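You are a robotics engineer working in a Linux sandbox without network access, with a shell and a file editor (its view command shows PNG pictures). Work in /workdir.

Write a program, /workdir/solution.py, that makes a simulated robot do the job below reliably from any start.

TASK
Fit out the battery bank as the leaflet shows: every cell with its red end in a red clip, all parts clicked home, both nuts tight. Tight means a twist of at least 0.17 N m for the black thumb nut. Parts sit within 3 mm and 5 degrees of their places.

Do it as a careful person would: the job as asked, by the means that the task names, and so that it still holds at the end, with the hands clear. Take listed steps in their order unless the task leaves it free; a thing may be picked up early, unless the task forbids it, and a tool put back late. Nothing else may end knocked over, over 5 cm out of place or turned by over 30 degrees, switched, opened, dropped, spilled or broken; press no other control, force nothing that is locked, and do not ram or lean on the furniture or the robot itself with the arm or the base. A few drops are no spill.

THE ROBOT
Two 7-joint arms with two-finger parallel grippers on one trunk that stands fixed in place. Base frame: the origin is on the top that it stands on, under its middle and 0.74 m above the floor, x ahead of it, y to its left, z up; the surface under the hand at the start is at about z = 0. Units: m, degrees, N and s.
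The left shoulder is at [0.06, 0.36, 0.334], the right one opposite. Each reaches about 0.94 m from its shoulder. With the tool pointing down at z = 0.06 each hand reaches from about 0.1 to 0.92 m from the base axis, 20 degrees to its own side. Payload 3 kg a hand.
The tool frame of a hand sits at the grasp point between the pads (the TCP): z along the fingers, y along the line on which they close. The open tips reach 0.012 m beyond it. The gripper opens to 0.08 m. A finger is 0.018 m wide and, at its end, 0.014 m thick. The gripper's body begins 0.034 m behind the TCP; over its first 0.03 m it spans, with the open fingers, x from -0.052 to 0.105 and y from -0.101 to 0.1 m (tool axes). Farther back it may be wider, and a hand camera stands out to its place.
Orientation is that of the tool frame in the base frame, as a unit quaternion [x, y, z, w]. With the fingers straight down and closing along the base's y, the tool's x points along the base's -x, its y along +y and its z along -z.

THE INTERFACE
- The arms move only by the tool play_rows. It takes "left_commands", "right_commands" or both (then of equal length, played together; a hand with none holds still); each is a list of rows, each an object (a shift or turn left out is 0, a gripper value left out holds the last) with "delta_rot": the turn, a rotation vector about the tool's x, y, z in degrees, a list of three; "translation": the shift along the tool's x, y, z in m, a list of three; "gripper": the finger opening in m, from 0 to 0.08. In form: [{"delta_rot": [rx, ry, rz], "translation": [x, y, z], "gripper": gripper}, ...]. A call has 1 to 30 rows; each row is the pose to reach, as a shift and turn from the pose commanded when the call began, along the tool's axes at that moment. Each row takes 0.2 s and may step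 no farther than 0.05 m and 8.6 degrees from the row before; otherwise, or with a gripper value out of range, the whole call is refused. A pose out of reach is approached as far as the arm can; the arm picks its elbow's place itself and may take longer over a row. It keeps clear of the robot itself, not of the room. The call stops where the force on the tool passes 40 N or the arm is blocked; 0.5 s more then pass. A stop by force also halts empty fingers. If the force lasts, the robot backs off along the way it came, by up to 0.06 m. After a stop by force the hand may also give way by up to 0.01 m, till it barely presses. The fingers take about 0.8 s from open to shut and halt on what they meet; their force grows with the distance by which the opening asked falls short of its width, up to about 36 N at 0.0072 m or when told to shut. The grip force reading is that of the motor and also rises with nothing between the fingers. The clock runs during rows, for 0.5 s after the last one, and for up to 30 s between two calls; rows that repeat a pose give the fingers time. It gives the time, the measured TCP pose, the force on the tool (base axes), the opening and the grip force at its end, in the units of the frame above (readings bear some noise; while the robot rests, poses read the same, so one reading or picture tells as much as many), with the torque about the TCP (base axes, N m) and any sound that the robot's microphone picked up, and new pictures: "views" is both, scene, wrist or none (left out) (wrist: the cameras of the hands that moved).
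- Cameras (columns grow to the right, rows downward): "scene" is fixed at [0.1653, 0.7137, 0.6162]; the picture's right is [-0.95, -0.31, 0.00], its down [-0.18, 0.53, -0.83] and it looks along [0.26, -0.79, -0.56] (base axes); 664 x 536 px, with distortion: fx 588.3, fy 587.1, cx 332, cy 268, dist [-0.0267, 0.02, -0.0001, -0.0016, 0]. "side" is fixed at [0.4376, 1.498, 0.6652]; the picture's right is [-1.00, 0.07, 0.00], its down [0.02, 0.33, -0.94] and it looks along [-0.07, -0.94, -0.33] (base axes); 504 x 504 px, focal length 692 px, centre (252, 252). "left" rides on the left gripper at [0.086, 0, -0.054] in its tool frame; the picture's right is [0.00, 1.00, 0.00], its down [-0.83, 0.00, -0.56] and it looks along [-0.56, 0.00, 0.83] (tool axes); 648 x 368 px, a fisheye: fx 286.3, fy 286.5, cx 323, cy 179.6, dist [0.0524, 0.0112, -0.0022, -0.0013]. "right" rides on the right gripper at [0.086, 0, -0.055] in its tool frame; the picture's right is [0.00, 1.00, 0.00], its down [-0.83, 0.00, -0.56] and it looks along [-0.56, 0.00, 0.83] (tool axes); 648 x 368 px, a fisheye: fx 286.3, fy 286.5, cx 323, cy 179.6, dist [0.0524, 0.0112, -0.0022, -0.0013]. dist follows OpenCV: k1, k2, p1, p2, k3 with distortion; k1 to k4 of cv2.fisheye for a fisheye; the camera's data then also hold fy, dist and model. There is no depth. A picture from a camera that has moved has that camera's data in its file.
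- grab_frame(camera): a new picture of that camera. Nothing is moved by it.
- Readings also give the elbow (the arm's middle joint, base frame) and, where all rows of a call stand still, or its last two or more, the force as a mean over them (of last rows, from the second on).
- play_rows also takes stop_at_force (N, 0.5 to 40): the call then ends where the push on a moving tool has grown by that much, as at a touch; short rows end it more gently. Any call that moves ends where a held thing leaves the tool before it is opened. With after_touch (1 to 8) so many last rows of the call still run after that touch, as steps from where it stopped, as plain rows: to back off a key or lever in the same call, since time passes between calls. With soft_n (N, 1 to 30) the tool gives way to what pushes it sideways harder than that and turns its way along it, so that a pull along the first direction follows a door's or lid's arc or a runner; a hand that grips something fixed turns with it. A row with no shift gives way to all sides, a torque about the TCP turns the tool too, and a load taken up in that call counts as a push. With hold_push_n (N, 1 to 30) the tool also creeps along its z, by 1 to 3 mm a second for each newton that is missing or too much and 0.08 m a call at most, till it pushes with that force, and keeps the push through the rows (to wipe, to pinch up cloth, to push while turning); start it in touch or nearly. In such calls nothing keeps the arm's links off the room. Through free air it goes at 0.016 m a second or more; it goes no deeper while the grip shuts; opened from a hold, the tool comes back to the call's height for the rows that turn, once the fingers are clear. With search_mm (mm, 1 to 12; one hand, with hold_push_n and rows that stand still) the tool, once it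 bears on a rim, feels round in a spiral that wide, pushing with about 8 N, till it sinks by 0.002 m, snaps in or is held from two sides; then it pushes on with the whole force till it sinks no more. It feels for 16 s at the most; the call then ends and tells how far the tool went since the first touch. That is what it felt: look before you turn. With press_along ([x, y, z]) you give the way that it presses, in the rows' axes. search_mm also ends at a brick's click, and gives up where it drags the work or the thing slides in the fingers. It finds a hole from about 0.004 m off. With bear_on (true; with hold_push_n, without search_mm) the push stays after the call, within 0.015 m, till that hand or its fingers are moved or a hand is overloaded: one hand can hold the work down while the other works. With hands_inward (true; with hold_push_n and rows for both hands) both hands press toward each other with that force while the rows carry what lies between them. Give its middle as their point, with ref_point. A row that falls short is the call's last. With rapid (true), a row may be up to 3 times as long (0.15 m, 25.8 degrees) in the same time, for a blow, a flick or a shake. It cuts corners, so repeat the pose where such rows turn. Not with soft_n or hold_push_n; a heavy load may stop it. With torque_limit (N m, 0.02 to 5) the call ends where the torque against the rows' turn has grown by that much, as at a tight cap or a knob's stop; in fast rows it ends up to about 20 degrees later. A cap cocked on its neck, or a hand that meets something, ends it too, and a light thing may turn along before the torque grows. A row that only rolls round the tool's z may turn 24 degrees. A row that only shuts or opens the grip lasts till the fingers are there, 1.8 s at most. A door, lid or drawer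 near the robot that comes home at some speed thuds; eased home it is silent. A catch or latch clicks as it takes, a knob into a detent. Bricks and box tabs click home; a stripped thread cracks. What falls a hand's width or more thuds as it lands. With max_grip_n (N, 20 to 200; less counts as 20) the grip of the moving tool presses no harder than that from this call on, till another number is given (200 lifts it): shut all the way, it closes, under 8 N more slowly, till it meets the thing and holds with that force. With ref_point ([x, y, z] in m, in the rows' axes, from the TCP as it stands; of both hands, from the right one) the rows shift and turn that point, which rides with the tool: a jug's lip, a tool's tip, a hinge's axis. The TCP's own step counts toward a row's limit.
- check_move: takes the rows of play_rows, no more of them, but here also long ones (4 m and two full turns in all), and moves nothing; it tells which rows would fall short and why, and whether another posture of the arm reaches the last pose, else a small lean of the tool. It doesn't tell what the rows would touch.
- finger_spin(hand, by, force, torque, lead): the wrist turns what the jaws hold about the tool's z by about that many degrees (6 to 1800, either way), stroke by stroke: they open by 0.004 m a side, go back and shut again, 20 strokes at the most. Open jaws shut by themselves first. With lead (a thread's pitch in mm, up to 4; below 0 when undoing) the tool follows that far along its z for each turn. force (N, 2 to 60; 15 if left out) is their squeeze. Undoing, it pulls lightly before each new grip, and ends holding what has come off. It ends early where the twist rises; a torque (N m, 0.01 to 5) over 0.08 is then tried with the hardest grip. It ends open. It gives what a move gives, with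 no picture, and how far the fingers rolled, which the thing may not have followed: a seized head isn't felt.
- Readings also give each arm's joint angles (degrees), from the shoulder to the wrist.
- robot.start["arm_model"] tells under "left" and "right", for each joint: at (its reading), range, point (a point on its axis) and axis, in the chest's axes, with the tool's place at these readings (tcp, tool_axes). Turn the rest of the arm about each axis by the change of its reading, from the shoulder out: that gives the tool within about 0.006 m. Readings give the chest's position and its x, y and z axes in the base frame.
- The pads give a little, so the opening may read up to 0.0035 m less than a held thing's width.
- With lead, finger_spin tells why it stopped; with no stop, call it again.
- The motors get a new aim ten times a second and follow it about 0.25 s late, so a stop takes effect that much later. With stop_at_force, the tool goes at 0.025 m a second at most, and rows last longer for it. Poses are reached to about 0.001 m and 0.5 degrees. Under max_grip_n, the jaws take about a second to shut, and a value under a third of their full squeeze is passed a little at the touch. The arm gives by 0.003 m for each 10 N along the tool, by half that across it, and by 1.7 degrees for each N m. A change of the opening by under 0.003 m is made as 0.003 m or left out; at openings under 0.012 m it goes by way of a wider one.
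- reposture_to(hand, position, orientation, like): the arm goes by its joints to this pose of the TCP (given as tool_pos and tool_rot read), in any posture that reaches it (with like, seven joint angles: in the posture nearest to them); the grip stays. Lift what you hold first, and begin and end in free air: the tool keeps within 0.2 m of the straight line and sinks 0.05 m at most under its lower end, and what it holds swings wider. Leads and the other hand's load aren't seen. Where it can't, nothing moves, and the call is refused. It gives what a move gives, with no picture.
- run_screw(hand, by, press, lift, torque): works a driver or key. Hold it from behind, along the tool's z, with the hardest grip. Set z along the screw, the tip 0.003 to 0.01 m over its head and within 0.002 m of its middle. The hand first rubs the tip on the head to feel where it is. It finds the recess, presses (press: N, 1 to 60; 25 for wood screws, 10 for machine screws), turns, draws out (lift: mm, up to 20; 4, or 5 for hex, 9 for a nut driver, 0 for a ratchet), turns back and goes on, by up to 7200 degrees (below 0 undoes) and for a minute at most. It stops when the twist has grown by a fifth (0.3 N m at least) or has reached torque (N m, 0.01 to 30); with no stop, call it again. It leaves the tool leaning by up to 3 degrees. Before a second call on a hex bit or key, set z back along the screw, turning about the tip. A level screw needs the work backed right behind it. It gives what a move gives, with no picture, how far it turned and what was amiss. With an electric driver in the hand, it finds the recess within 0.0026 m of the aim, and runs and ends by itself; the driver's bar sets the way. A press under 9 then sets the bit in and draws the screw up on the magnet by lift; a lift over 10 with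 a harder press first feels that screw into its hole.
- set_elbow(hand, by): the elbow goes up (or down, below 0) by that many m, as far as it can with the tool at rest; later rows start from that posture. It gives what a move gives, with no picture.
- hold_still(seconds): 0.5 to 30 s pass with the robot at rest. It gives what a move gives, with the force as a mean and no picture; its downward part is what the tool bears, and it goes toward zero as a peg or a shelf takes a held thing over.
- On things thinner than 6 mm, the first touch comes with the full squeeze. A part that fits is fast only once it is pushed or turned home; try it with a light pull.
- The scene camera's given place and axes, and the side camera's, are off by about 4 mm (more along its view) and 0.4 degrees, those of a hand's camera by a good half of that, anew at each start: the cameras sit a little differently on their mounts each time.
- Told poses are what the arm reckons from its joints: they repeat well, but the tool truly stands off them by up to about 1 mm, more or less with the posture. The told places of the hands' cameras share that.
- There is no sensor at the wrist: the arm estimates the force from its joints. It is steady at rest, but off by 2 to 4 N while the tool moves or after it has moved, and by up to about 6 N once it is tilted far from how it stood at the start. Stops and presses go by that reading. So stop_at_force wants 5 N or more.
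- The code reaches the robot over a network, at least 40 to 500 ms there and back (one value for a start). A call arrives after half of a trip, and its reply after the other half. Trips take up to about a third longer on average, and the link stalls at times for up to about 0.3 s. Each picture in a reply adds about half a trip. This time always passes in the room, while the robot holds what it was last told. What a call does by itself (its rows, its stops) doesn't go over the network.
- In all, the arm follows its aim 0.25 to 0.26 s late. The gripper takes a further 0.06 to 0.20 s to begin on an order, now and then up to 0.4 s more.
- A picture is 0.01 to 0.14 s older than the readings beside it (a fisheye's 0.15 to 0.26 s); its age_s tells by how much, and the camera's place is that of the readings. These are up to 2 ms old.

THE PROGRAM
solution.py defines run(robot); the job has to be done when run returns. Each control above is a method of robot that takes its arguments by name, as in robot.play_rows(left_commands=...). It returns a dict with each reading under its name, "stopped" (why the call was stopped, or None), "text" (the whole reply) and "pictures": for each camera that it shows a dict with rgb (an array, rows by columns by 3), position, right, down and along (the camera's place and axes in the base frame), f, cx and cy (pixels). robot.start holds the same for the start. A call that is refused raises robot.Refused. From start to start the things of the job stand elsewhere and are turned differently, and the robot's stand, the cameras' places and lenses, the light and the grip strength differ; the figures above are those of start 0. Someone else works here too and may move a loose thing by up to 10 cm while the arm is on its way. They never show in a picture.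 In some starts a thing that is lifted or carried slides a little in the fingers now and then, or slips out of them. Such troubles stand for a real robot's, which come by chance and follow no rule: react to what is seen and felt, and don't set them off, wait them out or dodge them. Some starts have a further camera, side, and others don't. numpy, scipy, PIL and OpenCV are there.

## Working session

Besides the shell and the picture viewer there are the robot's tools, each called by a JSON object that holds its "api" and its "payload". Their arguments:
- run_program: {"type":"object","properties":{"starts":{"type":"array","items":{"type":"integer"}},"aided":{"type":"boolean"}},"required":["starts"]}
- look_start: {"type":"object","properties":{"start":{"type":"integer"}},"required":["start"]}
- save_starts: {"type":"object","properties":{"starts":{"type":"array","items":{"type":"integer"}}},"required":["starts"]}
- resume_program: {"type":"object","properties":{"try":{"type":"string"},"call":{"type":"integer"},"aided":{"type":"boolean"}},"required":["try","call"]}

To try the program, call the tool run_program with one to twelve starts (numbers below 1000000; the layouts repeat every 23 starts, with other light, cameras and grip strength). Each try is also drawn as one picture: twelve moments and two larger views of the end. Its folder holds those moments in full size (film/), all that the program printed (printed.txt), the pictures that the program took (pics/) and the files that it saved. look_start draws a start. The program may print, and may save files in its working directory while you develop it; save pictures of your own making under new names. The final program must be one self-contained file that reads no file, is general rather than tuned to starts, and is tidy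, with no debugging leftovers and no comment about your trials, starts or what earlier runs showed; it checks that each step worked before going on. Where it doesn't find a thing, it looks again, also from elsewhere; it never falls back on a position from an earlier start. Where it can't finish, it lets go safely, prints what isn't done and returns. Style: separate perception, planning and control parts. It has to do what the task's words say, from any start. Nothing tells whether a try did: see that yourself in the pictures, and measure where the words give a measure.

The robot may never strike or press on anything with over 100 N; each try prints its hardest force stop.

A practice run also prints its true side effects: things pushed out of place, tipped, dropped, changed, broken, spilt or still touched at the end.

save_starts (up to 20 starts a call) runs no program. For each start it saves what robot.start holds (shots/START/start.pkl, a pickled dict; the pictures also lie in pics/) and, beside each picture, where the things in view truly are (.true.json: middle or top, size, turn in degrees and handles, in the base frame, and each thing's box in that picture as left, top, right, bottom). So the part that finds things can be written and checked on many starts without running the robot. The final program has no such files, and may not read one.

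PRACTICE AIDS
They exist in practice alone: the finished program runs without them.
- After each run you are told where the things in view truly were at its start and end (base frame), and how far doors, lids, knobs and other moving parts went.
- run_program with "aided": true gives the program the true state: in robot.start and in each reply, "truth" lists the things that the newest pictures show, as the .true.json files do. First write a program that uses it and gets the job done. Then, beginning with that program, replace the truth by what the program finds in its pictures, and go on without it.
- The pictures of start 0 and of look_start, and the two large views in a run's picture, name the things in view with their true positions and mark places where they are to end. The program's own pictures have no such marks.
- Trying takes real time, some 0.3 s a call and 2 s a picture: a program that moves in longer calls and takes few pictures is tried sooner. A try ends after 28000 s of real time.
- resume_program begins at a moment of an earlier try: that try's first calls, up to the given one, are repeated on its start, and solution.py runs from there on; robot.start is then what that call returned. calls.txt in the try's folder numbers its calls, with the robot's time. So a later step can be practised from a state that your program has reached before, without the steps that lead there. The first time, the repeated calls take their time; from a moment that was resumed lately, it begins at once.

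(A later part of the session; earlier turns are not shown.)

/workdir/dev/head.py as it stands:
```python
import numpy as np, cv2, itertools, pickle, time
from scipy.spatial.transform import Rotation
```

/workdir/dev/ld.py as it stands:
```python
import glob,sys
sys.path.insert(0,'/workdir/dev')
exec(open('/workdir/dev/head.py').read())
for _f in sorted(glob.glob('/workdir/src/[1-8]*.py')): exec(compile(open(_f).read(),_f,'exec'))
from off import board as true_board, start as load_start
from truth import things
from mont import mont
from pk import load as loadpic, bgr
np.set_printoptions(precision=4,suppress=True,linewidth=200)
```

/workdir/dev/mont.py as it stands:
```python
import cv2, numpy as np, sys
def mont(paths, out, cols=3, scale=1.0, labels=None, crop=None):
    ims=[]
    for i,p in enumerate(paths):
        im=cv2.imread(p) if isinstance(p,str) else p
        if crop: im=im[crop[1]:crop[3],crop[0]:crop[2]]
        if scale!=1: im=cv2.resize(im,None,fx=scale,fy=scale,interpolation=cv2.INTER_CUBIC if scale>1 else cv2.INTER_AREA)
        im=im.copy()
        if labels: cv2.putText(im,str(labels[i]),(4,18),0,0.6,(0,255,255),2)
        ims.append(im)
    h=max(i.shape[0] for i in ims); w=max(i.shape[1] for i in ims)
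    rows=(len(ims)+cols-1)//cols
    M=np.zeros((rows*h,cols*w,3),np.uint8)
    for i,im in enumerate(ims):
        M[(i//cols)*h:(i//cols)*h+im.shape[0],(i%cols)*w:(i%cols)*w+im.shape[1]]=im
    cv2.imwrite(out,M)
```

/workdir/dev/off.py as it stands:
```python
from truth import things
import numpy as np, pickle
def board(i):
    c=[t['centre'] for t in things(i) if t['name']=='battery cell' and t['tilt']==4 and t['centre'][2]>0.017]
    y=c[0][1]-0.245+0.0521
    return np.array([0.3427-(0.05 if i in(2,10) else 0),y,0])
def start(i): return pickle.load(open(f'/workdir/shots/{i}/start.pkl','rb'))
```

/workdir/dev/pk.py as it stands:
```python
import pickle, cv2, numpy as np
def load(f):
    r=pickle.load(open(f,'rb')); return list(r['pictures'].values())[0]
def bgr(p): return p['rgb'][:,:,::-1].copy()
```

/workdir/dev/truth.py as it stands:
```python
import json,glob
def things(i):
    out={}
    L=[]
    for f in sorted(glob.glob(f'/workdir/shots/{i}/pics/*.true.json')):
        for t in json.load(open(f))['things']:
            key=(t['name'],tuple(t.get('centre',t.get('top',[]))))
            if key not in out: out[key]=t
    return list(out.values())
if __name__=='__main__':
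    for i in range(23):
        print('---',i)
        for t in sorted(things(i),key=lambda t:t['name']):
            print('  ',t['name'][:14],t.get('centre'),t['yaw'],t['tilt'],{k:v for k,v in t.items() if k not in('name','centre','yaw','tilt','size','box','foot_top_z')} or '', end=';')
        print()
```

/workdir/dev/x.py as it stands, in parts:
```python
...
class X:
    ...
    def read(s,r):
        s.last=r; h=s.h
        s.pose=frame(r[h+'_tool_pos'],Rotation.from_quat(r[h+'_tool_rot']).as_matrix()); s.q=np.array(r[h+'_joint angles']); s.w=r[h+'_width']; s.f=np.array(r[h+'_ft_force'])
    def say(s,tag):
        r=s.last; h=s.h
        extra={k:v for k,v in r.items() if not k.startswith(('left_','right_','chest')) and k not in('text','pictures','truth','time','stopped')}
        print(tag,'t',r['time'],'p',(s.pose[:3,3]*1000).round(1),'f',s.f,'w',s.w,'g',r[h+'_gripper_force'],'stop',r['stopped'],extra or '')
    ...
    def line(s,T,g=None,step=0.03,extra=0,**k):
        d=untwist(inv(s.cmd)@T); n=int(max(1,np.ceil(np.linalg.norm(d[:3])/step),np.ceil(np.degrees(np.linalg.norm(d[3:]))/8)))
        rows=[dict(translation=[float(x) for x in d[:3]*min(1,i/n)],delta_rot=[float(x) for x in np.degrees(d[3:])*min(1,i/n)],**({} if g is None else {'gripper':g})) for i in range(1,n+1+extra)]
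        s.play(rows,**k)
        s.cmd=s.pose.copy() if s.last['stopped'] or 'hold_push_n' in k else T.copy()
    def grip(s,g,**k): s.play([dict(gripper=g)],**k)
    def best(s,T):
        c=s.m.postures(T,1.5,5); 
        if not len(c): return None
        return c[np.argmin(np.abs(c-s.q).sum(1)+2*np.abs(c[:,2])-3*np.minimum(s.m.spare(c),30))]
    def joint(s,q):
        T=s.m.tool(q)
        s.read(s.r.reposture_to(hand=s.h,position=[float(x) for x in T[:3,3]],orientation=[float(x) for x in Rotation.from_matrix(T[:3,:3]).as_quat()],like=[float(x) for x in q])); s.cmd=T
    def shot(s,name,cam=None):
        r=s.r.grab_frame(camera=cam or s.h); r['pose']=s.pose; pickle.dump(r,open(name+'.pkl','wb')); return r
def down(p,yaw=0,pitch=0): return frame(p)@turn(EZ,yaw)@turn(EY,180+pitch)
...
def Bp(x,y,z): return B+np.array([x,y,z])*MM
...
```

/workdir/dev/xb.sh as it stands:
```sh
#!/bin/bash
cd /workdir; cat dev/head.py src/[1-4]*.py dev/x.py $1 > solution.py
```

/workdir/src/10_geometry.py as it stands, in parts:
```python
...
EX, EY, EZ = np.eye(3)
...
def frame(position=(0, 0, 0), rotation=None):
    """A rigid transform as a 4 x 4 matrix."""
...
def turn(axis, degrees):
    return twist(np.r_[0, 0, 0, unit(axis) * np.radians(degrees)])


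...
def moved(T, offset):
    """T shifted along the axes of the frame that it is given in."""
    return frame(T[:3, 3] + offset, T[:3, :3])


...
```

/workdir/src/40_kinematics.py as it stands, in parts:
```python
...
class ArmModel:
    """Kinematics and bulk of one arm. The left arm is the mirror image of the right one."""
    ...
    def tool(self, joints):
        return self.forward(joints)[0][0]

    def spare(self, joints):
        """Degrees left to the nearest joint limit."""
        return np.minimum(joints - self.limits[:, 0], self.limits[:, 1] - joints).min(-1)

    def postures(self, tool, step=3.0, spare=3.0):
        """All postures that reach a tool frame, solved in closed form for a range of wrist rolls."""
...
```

View /workdir/view/a.png

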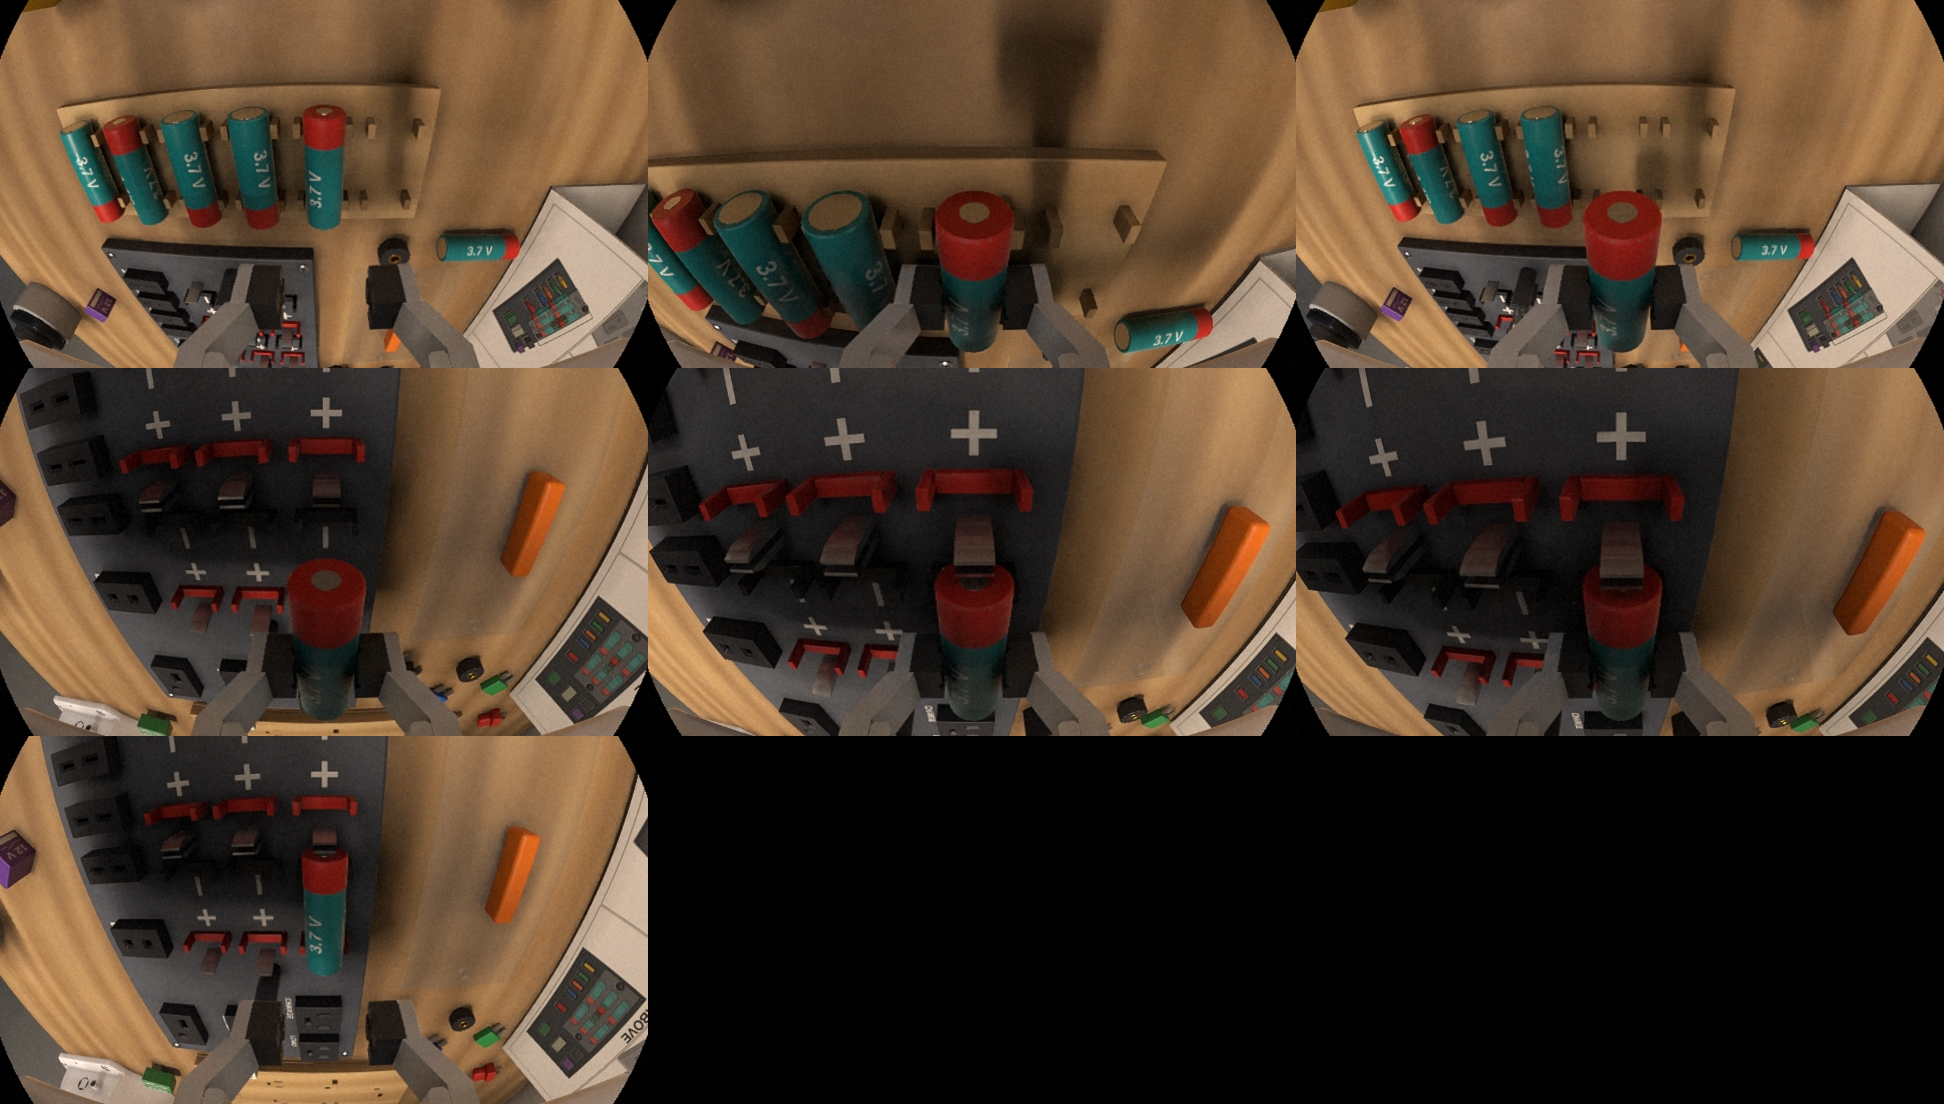

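```bash
cd /workdir
cat > dev/e1.py <<'E'
def run(robot):
    L=X(robot,'left'); R=X(robot,'right')
    def snd(a): print('   ',[l for l in a.last['text'].split('\n') if not l.startswith(('left_','right_','chest','time','left j'))], a.last['left_wrist_torque'])
    R.joint(R.best(down((0.45,-0.33,0.35))))
    L.joint(L.best(down((0.378,0.245,0.09),-90)))
    L.line(down((0.378,0.245,0.06),-90),g=0.026,extra=3)
    L.line(down((0.378,0.245,0.027),-90),step=0.01); L.say('down')
    L.grip(0.0); L.say('grip')
    L.line(down((0.378,0.245,0.09),-90)); L.say('up')
    L.line(down(Bp(36,-40,60),-90),step=0.045); L.say('over')
    L.line(down(Bp(36,-40,26),-90),step=0.004,stop_at_force=22); L.say('press'); snd(L)
    L.grip(0.026); snd(L); L.line(down(Bp(36,-40,100),-90)); L.shot('a0')
    # cover
    L.line(down((0.493,0.03,0.08),-90),g=0.03); L.shot('a1')
    L.line(down((0.493,0.03,0.018),-90),step=0.015); L.grip(0.0); L.say('cover'); 
    L.line(down((0.493,0.03,0.11),-90)); L.shot('a2')
    L.line(down(Bp(0,0,100),-90)); L.shot('a3'); L.shot('a4','scene'); L.shot('a5','side')
    L.line(down(Bp(0,0,50),-90),step=0.005,stop_at_force=7); L.say('cover down'); snd(L); L.shot('a6')
    L.grip(0.03); L.line(down(Bp(0,0,130),-90)); L.shot('a7')
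    # nut
    L.line(down((0.4678,0.1654,0.12),-90),g=0.036)
    L.line(down((0.4678,0.1654,0.016),-90),step=0.015); L.grip(0.0); L.say('nut')
    L.line(down((0.4678,0.1654,0.11),-90)); L.shot('a8')
    L.line(down(Bp(0,94,100),-90)); L.shot('a9'); L.shot('a10','side')
    L.line(down(Bp(0,94,60),-90),step=0.005,stop_at_force=7); L.say('nut down'); snd(L); L.shot('a11')
    for i in range(3):
        L.read(robot.finger_spin(hand='left',by=720,force=15,torque=0.25,lead=1.0)); L.cmd=L.pose.copy(); L.say('spin'); snd(L)
    L.shot('a12')
E
dev/xb.sh dev/e1.py
```

```text
(no output)
```

{"api": "run_program", "payload": {"starts": [0], "aided": true}}

```text
start 0: the program ran to its end; ended at 191 s after 40 calls; force stops 1, the hardest at 40 N; side effects: none; picture: runs/008_start0/film.png
truly, at the start (base frame, m): cell cover middle [0.493, 0.03, 0.011], turned -90.0 degrees; yellow fuse middle [0.311, -0.406, 0.005], turned -95.0 degrees; green fuse middle [0.563, -0.164, 0.005], turned 48.0 degrees; orange fuse middle [0.531, -0.245, 0.005], turned -10.0 degrees; blue fuse middle [0.492, -0.172, 0.005], turned 50.0 degrees; black relay middle [0.438, -0.107, 0.014], turned 52.0 degrees; purple relay middle [0.142, 0.051, 0.014], turned -137.0 degrees; volt meter middle [0.286, -0.182, 0.014], turned 178.0 degrees; charging module middle [0.162, -0.257, 0.015], turned -14.0 degrees; isolator link middle [0.601, -0.261, 0.008], turned -162.0 degrees; battery cell middle [0.262, 0.245, 0.018], turned -90.0 degrees; battery cell middle [0.3, 0.245, 0.018], turned 90.0 degrees; battery cell middle [0.34, 0.245, 0.018], turned -90.0 degrees; battery cell middle [0.378, 0.245, 0.018], turned -90.0 degrees; battery cell middle [0.416, 0.245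, 0.018], turned 90.0 degrees; battery cell middle [0.54, 0.168, 0.011], turned -4.0 degrees
truly, at the end (base frame, m): cell cover middle [0.342, 0.053, 0.059], turned -90.0 degrees; yellow fuse middle [0.311, -0.406, 0.005], turned -95.0 degrees; green fuse middle [0.563, -0.164, 0.005], turned 48.0 degrees; orange fuse middle [0.531, -0.245, 0.005], turned -10.0 degrees; blue fuse middle [0.492, -0.172, 0.005], turned 50.0 degrees; black relay middle [0.438, -0.107, 0.014], turned 52.0 degrees; purple relay middle [0.142, 0.051, 0.014], turned -137.0 degrees; volt meter middle [0.286, -0.182, 0.014], turned 178.0 degrees; charging module middle [0.162, -0.257, 0.015], turned -14.0 degrees; isolator link middle [0.601, -0.261, 0.008], turned -162.0 degrees; battery cell middle [0.262, 0.245, 0.018], turned -90.0 degrees; battery cell middle [0.3, 0.245, 0.019], turned 90.0 degrees; battery cell middle [0.34, 0.245, 0.018], turned -90.0 degrees; battery cell middle [0.379, 0.012, 0.029], turned -90.0 degrees; battery cell middle [0.416, 0.245, 0.018], turned 90.0 degrees; battery cell middle [0.54, 0.168, 0.011], turned -4.0 degrees
e tool's z of": [200.0, -210.0]}
cover down t 31.6 p [342.3  52.2  65.5] f [0.3 1.2 1.3] w 0.0138 g 36.1 stop stopped in row 9 (left hand): the force on the tool passed its limit at 40 N (the readings are from after the stop); the commanded pose is now the measured one {"left joints allow a turn about the tool's z of": [210.0, -210.0], 'stops so far': '1, the hardest at 40 N', 'stopped in row 9 (left hand)': 'the force on the tool passed its limit at 40 N (the readings are from after the stop); the commanded pose is now the measured one'}
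    ['stops so far: 1, the hardest at 40 N', 'stopped in row 9 (left hand): the force on the tool passed its limit at 40 N (the readings are from after the stop); the commanded pose is now the measured one'] [-0.04, 0.02, 0.06]
nut t 40.8 p [468.2 164.9  15.6] f [-0.8  2.9 -0.4] w 0.0231 g 35.8 stop None {"left joints allow a turn about the tool's z of": [190.0, -230.0], 'stops so far': '1, the hardest at 40 N'}
nut down t 47.6 p [342.4 145.5  73.7] f [-2.6  2.5  1.6] w 0.0231 g 35.8 stop stopped in row 7 (left hand): the force on the tool changed by as much as was asked; the commanded pose now lies on the row's line, as far along as the tool got {"left joints allow a turn about the tool's z of": [200.0, -170.0], 'stops so far': '1, the hardest at 40 N', 'stopped in row 7 (left hand)': "the force on the tool changed by as much as was asked; the commanded pose now lies on the row's line, as far along as the tool got"}
    ['stops so far: 1, the hardest at 40 N', "stopped in row 7 (left hand): the force on the tool changed by as much as was asked; the commanded pose now lies on the row's line, as far along as the tool got"] [-0.08, -0.21, 0.28]
spin t 88.9 p [342.7 146.   72.2] f [-1.2  1.6 -2.3] w 0.0366 g 0.1 stop None {'stops so far': '1, the hardest at 40 N', 'fingers rolled': 720.0, 'strokes': 5}
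    ['stops so far: 1, the hardest at 40 N', 'fingers rolled: 720.0', 'strokes: 5'] [-0.09, -0.05, 0.12]
spin t 139.3 p [342.8 145.8  69.7] f [ 0.3  2.  -0.2] w 0.0372 g 0.1 stop None {'stops so far': '1, the hardest at 40 N', 'fingers rolled': 720.0, 'strokes': 5}
    ['stops so far: 1, the hardest at 40 N', 'fingers rolled: 720.0', 'strokes: 5'] [-0.15, 0.11, 0.11]
spin t 190.3 p [342.7 146.   67.3] f [ 0.9  4.3 -0.3] w 0.0367 g 0.1 stop None {'stops so far': '1, the hardest at 40 N', 'fingers rolled': 720.0, 'strokes': 5}
    ['stops so far: 1, the hardest at 40 N', 'fingers rolled: 720.0', 'strokes: 5'] [-0.28, 0.3, -0.1]
```

```bash
cd /workdir; python - <<'E'
exec(open('dev/ld.py').read())
mont([bgr(loadpic(f'runs/008_start0/a{i}.pkl')) for i in (0,1,2,3,6,7,8,9,11,12)]+[cv2.resize(bgr(loadpic(f'runs/008_start0/a{i}.pkl'))[200:384,180:504],None,fx=2,fy=2) for i in (5,10)],'view/a.png',3)
E
```

```text
(no output)
```

View /workdir/view/a.png

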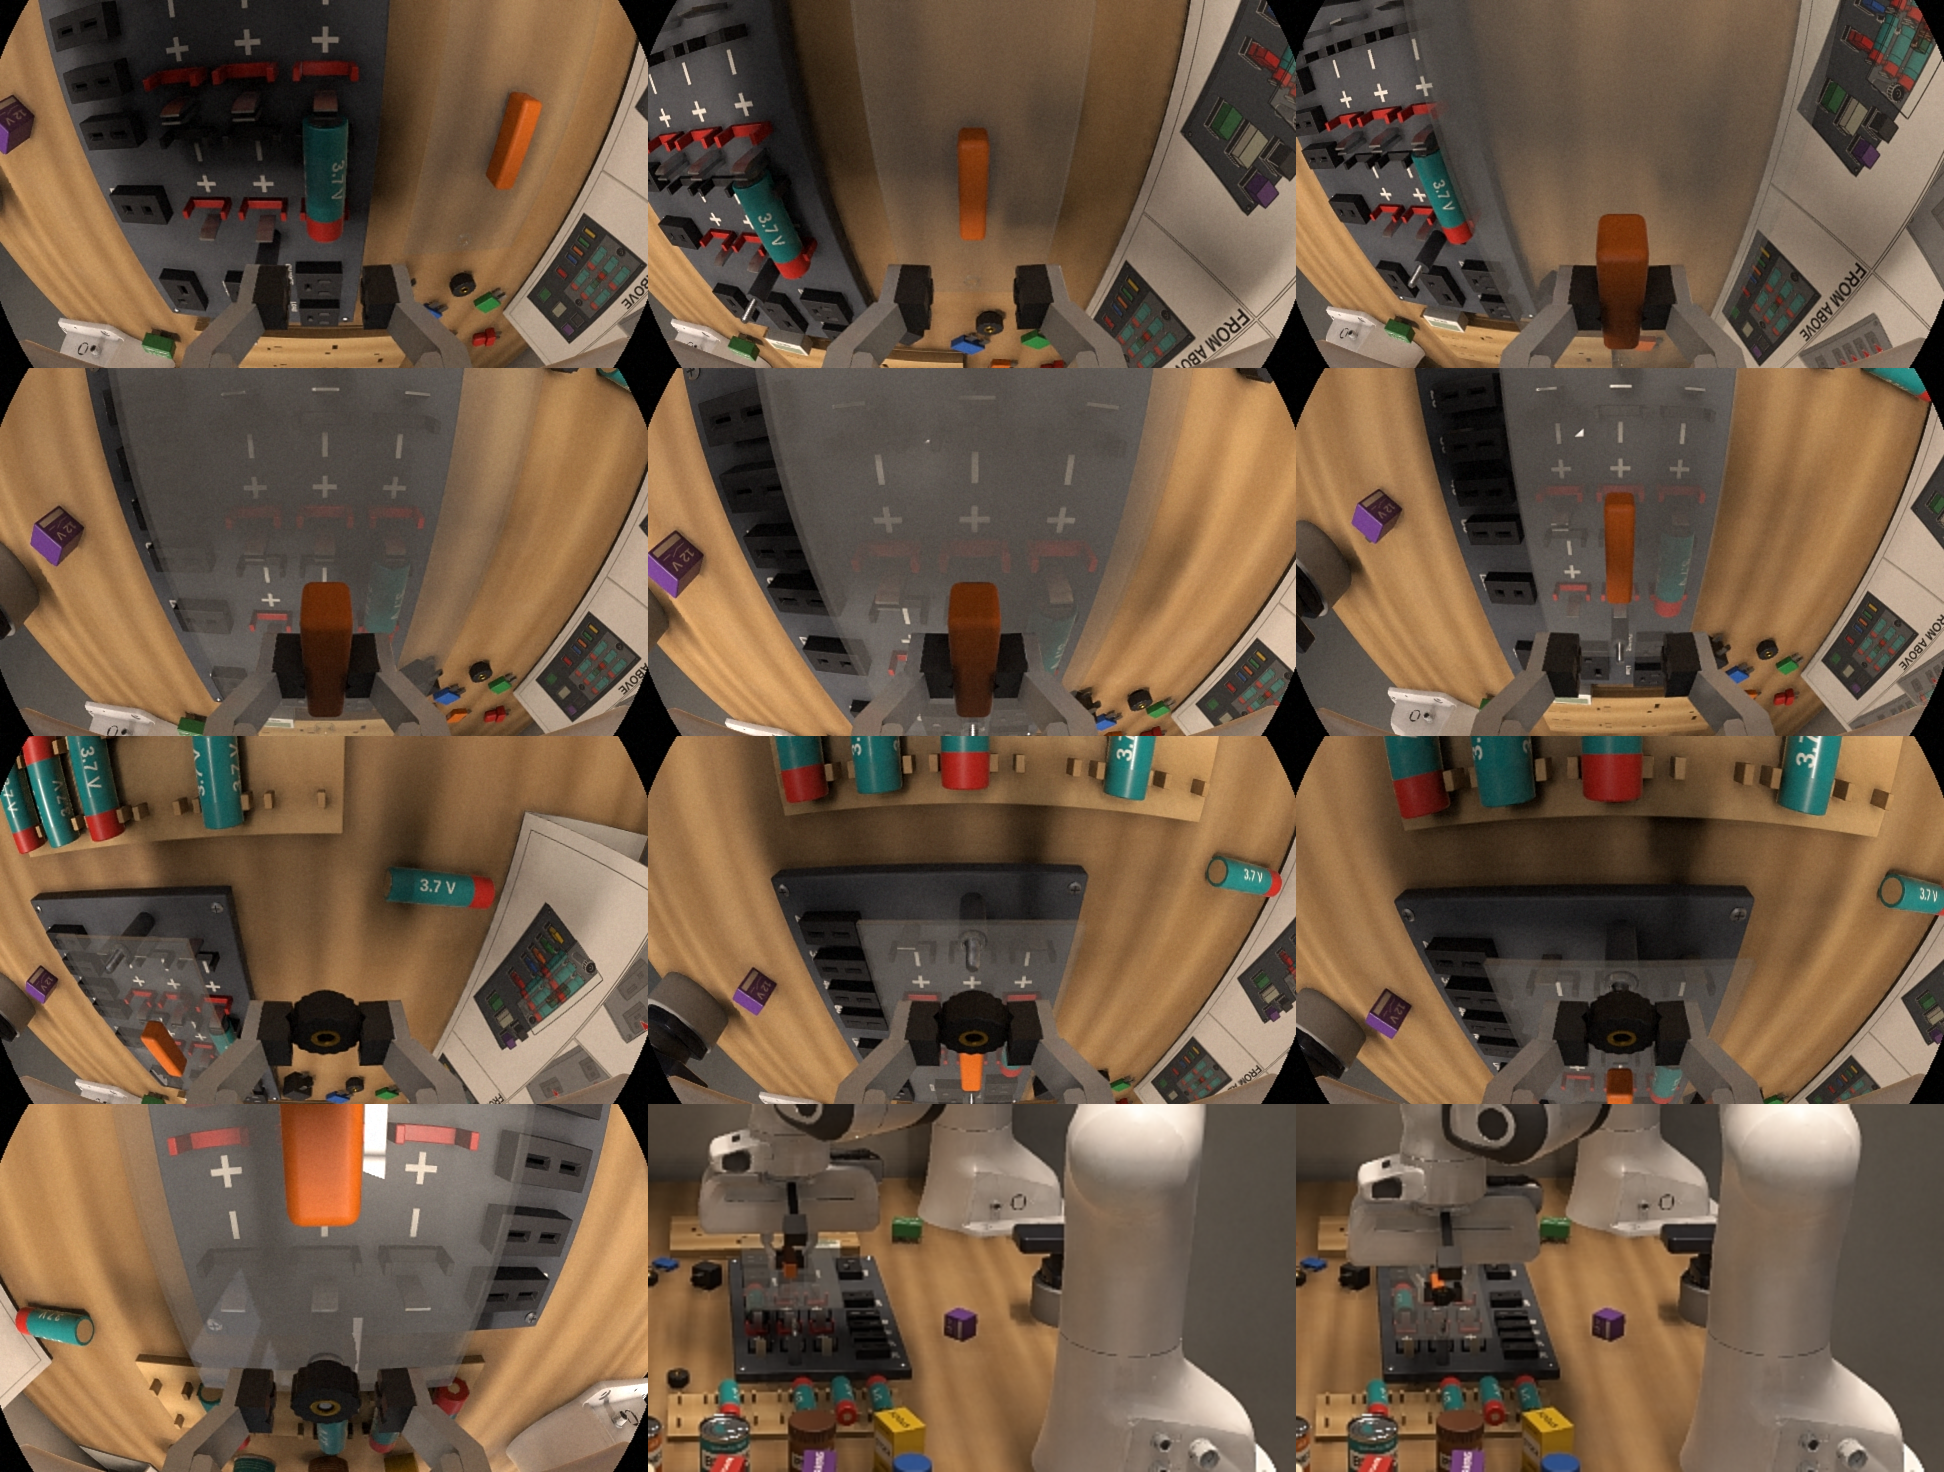

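```bash
cd /workdir && grep -A1 -E "^(press|cover t)" runs/008_start0/printed.txt | cut -c1-500; tail -5 runs/008_start0/calls.txt; cat > dev/e1.py <<'E'
def run(robot):
    L=X(robot,'left'); R=X(robot,'right')
    def snd(a): print('   ',[l for l in a.last['text'].split('\n') if not l.startswith(('left_','right_','chest','time','left j','right j','stops so'))], a.last[a.h+'_wrist_torque'])
    for i in range(2):
        L.read(robot.finger_spin(hand='left',by=720,force=15,torque=0.25,lead=1.0)); L.cmd=L.pose.copy(); print(L.last['time'],L.pose[:3,3],L.q); snd(L)
        if L.last['fingers rolled']<700: break
    L.shot('a0')
    L.line(moved(L.cmd,EZ*0.08)); L.joint(L.best(down((0.4,0.35,0.25),0)))
    # meter stands on its pins
    R.joint(R.best(down((0.286,-0.182,0.12),90))); 
    R.line(down((0.286,-0.182,0.10),90),g=0.06,extra=2); R.shot('a1')
E
dev/xb.sh dev/e1.py
```

```text
press t 15.6 p [378.9  12.5  37.1] f [-1.1  2.4 -0.1] w 0.0199 g 36.1 stop stopped in row 9 (left hand): the force on the tool changed by as much as was asked; the commanded pose now lies on the row's line, as far along as the tool got {"left joints allow a turn about the tool's z of": [210.0, -210.0], 'heard': 'snap', 'stopped in row 9 (left hand)': "the force on the tool changed by as much as was asked; the commanded pose now lies on the row's line, as far along as the tool got"}
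    ['heard: snap', "stopped in row 9 (left hand): the force on the tool changed by as much as was asked; the commanded pose now lies on the row's line, as far along as the tool got"] [-0.09, -0.02, 0.24]
--
cover t 23.8 p [492.3  29.8  17.4] f [-0.2  4.4  2.7] w 0.0138 g 36.3 stop None {"left joints allow a turn about the tool's z of": [200.0, -210.0]}
cover down t 31.6 p [342.3  52.2  65.5] f [0.3 1.2 1.3] w 0.0138 g 36.1 stop stopped in row 9 (left hand): the force on the tool passed its limit at 40 N (the readings are from after the stop); the commanded pose is now the measured one {"left joints allow a turn about the tool's z of": [210.0, -210.0], 'stops so far': '1, the hardest at 40 N', 'stopped in row 9 (left hand)': 'the force on the tool passed its limit at 40 N (the readings are from after the stop); the commanded pose is now the mea
36 47.9 s grab_frame
37 88.9 s finger_spin
38 139.3 s finger_spin
39 190.3 s finger_spin
40 190.5 s grab_frame
```

{"api": "resume_program", "payload": {"try": "008_start0", "call": 39, "aided": true}}

```text
start 0: the program crashed; ended at 216 s after 5 calls; force stops 1, the hardest at 40 N; side effects: none; picture: runs/009_start0/film.png
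truly, at the start (base frame, m): cell cover middle [0.493, 0.03, 0.011], turned -90.0 degrees; yellow fuse middle [0.311, -0.406, 0.005], turned -95.0 degrees; green fuse middle [0.563, -0.164, 0.005], turned 48.0 degrees; orange fuse middle [0.531, -0.245, 0.005], turned -10.0 degrees; blue fuse middle [0.492, -0.172, 0.005], turned 50.0 degrees; black relay middle [0.438, -0.107, 0.014], turned 52.0 degrees; purple relay middle [0.142, 0.051, 0.014], turned -137.0 degrees; volt meter middle [0.286, -0.182, 0.014], turned 178.0 degrees; charging module middle [0.162, -0.257, 0.015], turned -14.0 degrees; isolator link middle [0.601, -0.261, 0.008], turned -162.0 degrees; battery cell middle [0.262, 0.245, 0.018], turned -90.0 degrees; battery cell middle [0.3, 0.245, 0.018], turned 90.0 degrees; battery cell middle [0.34, 0.245, 0.018], turned -90.0 degrees; battery cell middle [0.378, 0.245, 0.018], turned -90.0 degrees; battery cell middle [0.416, 0.245, 0.018], turned 90.0 degrees; battery cell middle [0.54, 0.168, 0.011], turned -4.0 degrees
truly, at the end (base frame, m): cell cover middle [0.343, 0.053, 0.059], turned -90.0 degrees; yellow fuse middle [0.311, -0.406, 0.005], turned -95.0 degrees; green fuse middle [0.563, -0.164, 0.005], turned 48.0 degrees; orange fuse middle [0.531, -0.245, 0.005], turned -10.0 degrees; blue fuse middle [0.492, -0.172, 0.005], turned 50.0 degrees; black relay middle [0.438, -0.107, 0.014], turned 52.0 degrees; purple relay middle [0.142, 0.051, 0.014], turned -137.0 degrees; volt meter middle [0.286, -0.182, 0.014], turned 178.0 degrees; charging module middle [0.162, -0.257, 0.015], turned -14.0 degrees; isolator link middle [0.601, -0.261, 0.008], turned -162.0 degrees; battery cell middle [0.262, 0.245, 0.018], turned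 -90.0 degrees; battery cell middle [0.3, 0.245, 0.019], turned 90.0 degrees; battery cell middle [0.34, 0.245, 0.018], turned -90.0 degrees; battery cell middle [0.379, 0.012, 0.029], turned -90.0 degrees; battery cell middle [0.416, 0.245, 0.018], turned 90.0 degrees; battery cell middle [0.54, 0.168, 0.011], turned -4.0 degrees
212.4 [0.3428 0.1459 0.068 ] [ 11.9   7.2  21.  163.1 -17.   10.1  -9.3]
    ['fingers rolled: 27.0', 'strokes: 2', 'stopped: the twist at the wrist rose to the torque asked for'] [-0.06, 0.19, 0.11]
Traceback (most recent call last):
  File "solution.py", line 563, in run
    R.joint(R.best(down((0.286,-0.182,0.12),90)));
    ~~~~~~~^^^^^^^^^^^^^^^^^^^^^^^^^^^^^^^^^^^^^^
  File "solution.py", line 547, in joint
    s.read(s.r.reposture_to(hand=s.h,position=[float(x) for x in T[:3,3]],orientation=[float(x) for x in Rotation.from_matrix(T[:3,:3]).as_quat()],like=[float(x) for x in q])); s.cmd=T
           ~~~~~~~~~~~~~~~~^^^^^^^^^^^^^^^^^^^^^^^^^^^^^^^^^^^^^^^^^^^^^^^^^^^^^^^^^^^^^^^^^^^^^^^^^^^^^^^^^^^^^^^^^^^^^^^^^^^^^^^^^^^^^^^^^^^^^^^^^^^^^^^^^^^^^^^^^^^^^^^^^^^
Refused: it found no way there; nothing moved
```

```bash
cd /workdir; ls runs
```

```text
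003_start10
004_start0
005_start0
006_start0
007_start0
008_start0
009_start0
```

```bash
cd /workdir
python - <<'E'
exec(open('dev/ld.py').read())
s=load_start(0); m=ArmModel(s,'right')
def down(p,yaw=0,pitch=0): return frame(p)@turn(EZ,yaw)@turn(EY,180+pitch)
T=down((0.286,-0.182,0.12),90); c=m.postures(T,1.5,5); q0=np.array([3.6,-28.4,0.8,144.3,0.4,64.2,4.1])
q=c[np.argmin(np.abs(c-q0).sum(1)+2*np.abs(c[:,2])-3*np.minimum(m.spare(c),30))]; print(q); print(c[::4].round(0))
for t in np.linspace(0,1,6): print(m.tool(q0+(q-q0)*t)[:3,3])
E
cat > dev/e1.py <<'E'
def run(robot):
    t=time.time(); print(t)
    L=X(robot,'left')
    for i in range(6):
        L.line(moved(L.cmd,EZ*0.02*(-1)**i),step=0.002); print(L.last['time'],time.time()-t)
    robot.hold_still(seconds=10); print(time.time()-t)
    robot.grab_frame(camera='left'); print(time.time()-t)
    robot.grab_frame(camera='left'); print(time.time()-t)
    robot.grab_frame(camera='scene'); print(time.time()-t)
E
dev/xb.sh dev/e1.py
```

```text
[100.7187 -63.5398 -86.4154 168.9423 -81.0702  64.75    -1.5   ]
[[ 156.   63.  -94.  169.   81.   64. -102.]
 [ 101.  -64.  -86.  169.  -81.   65.   -2.]]
[ 0.4501 -0.3296  0.3503]
[ 0.4283 -0.3435  0.3465]
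[ 0.4156 -0.3397  0.315 ]
[ 0.4012 -0.3082  0.2587]
[ 0.3645 -0.2497  0.1886]
[ 0.286 -0.182  0.12 ]
```

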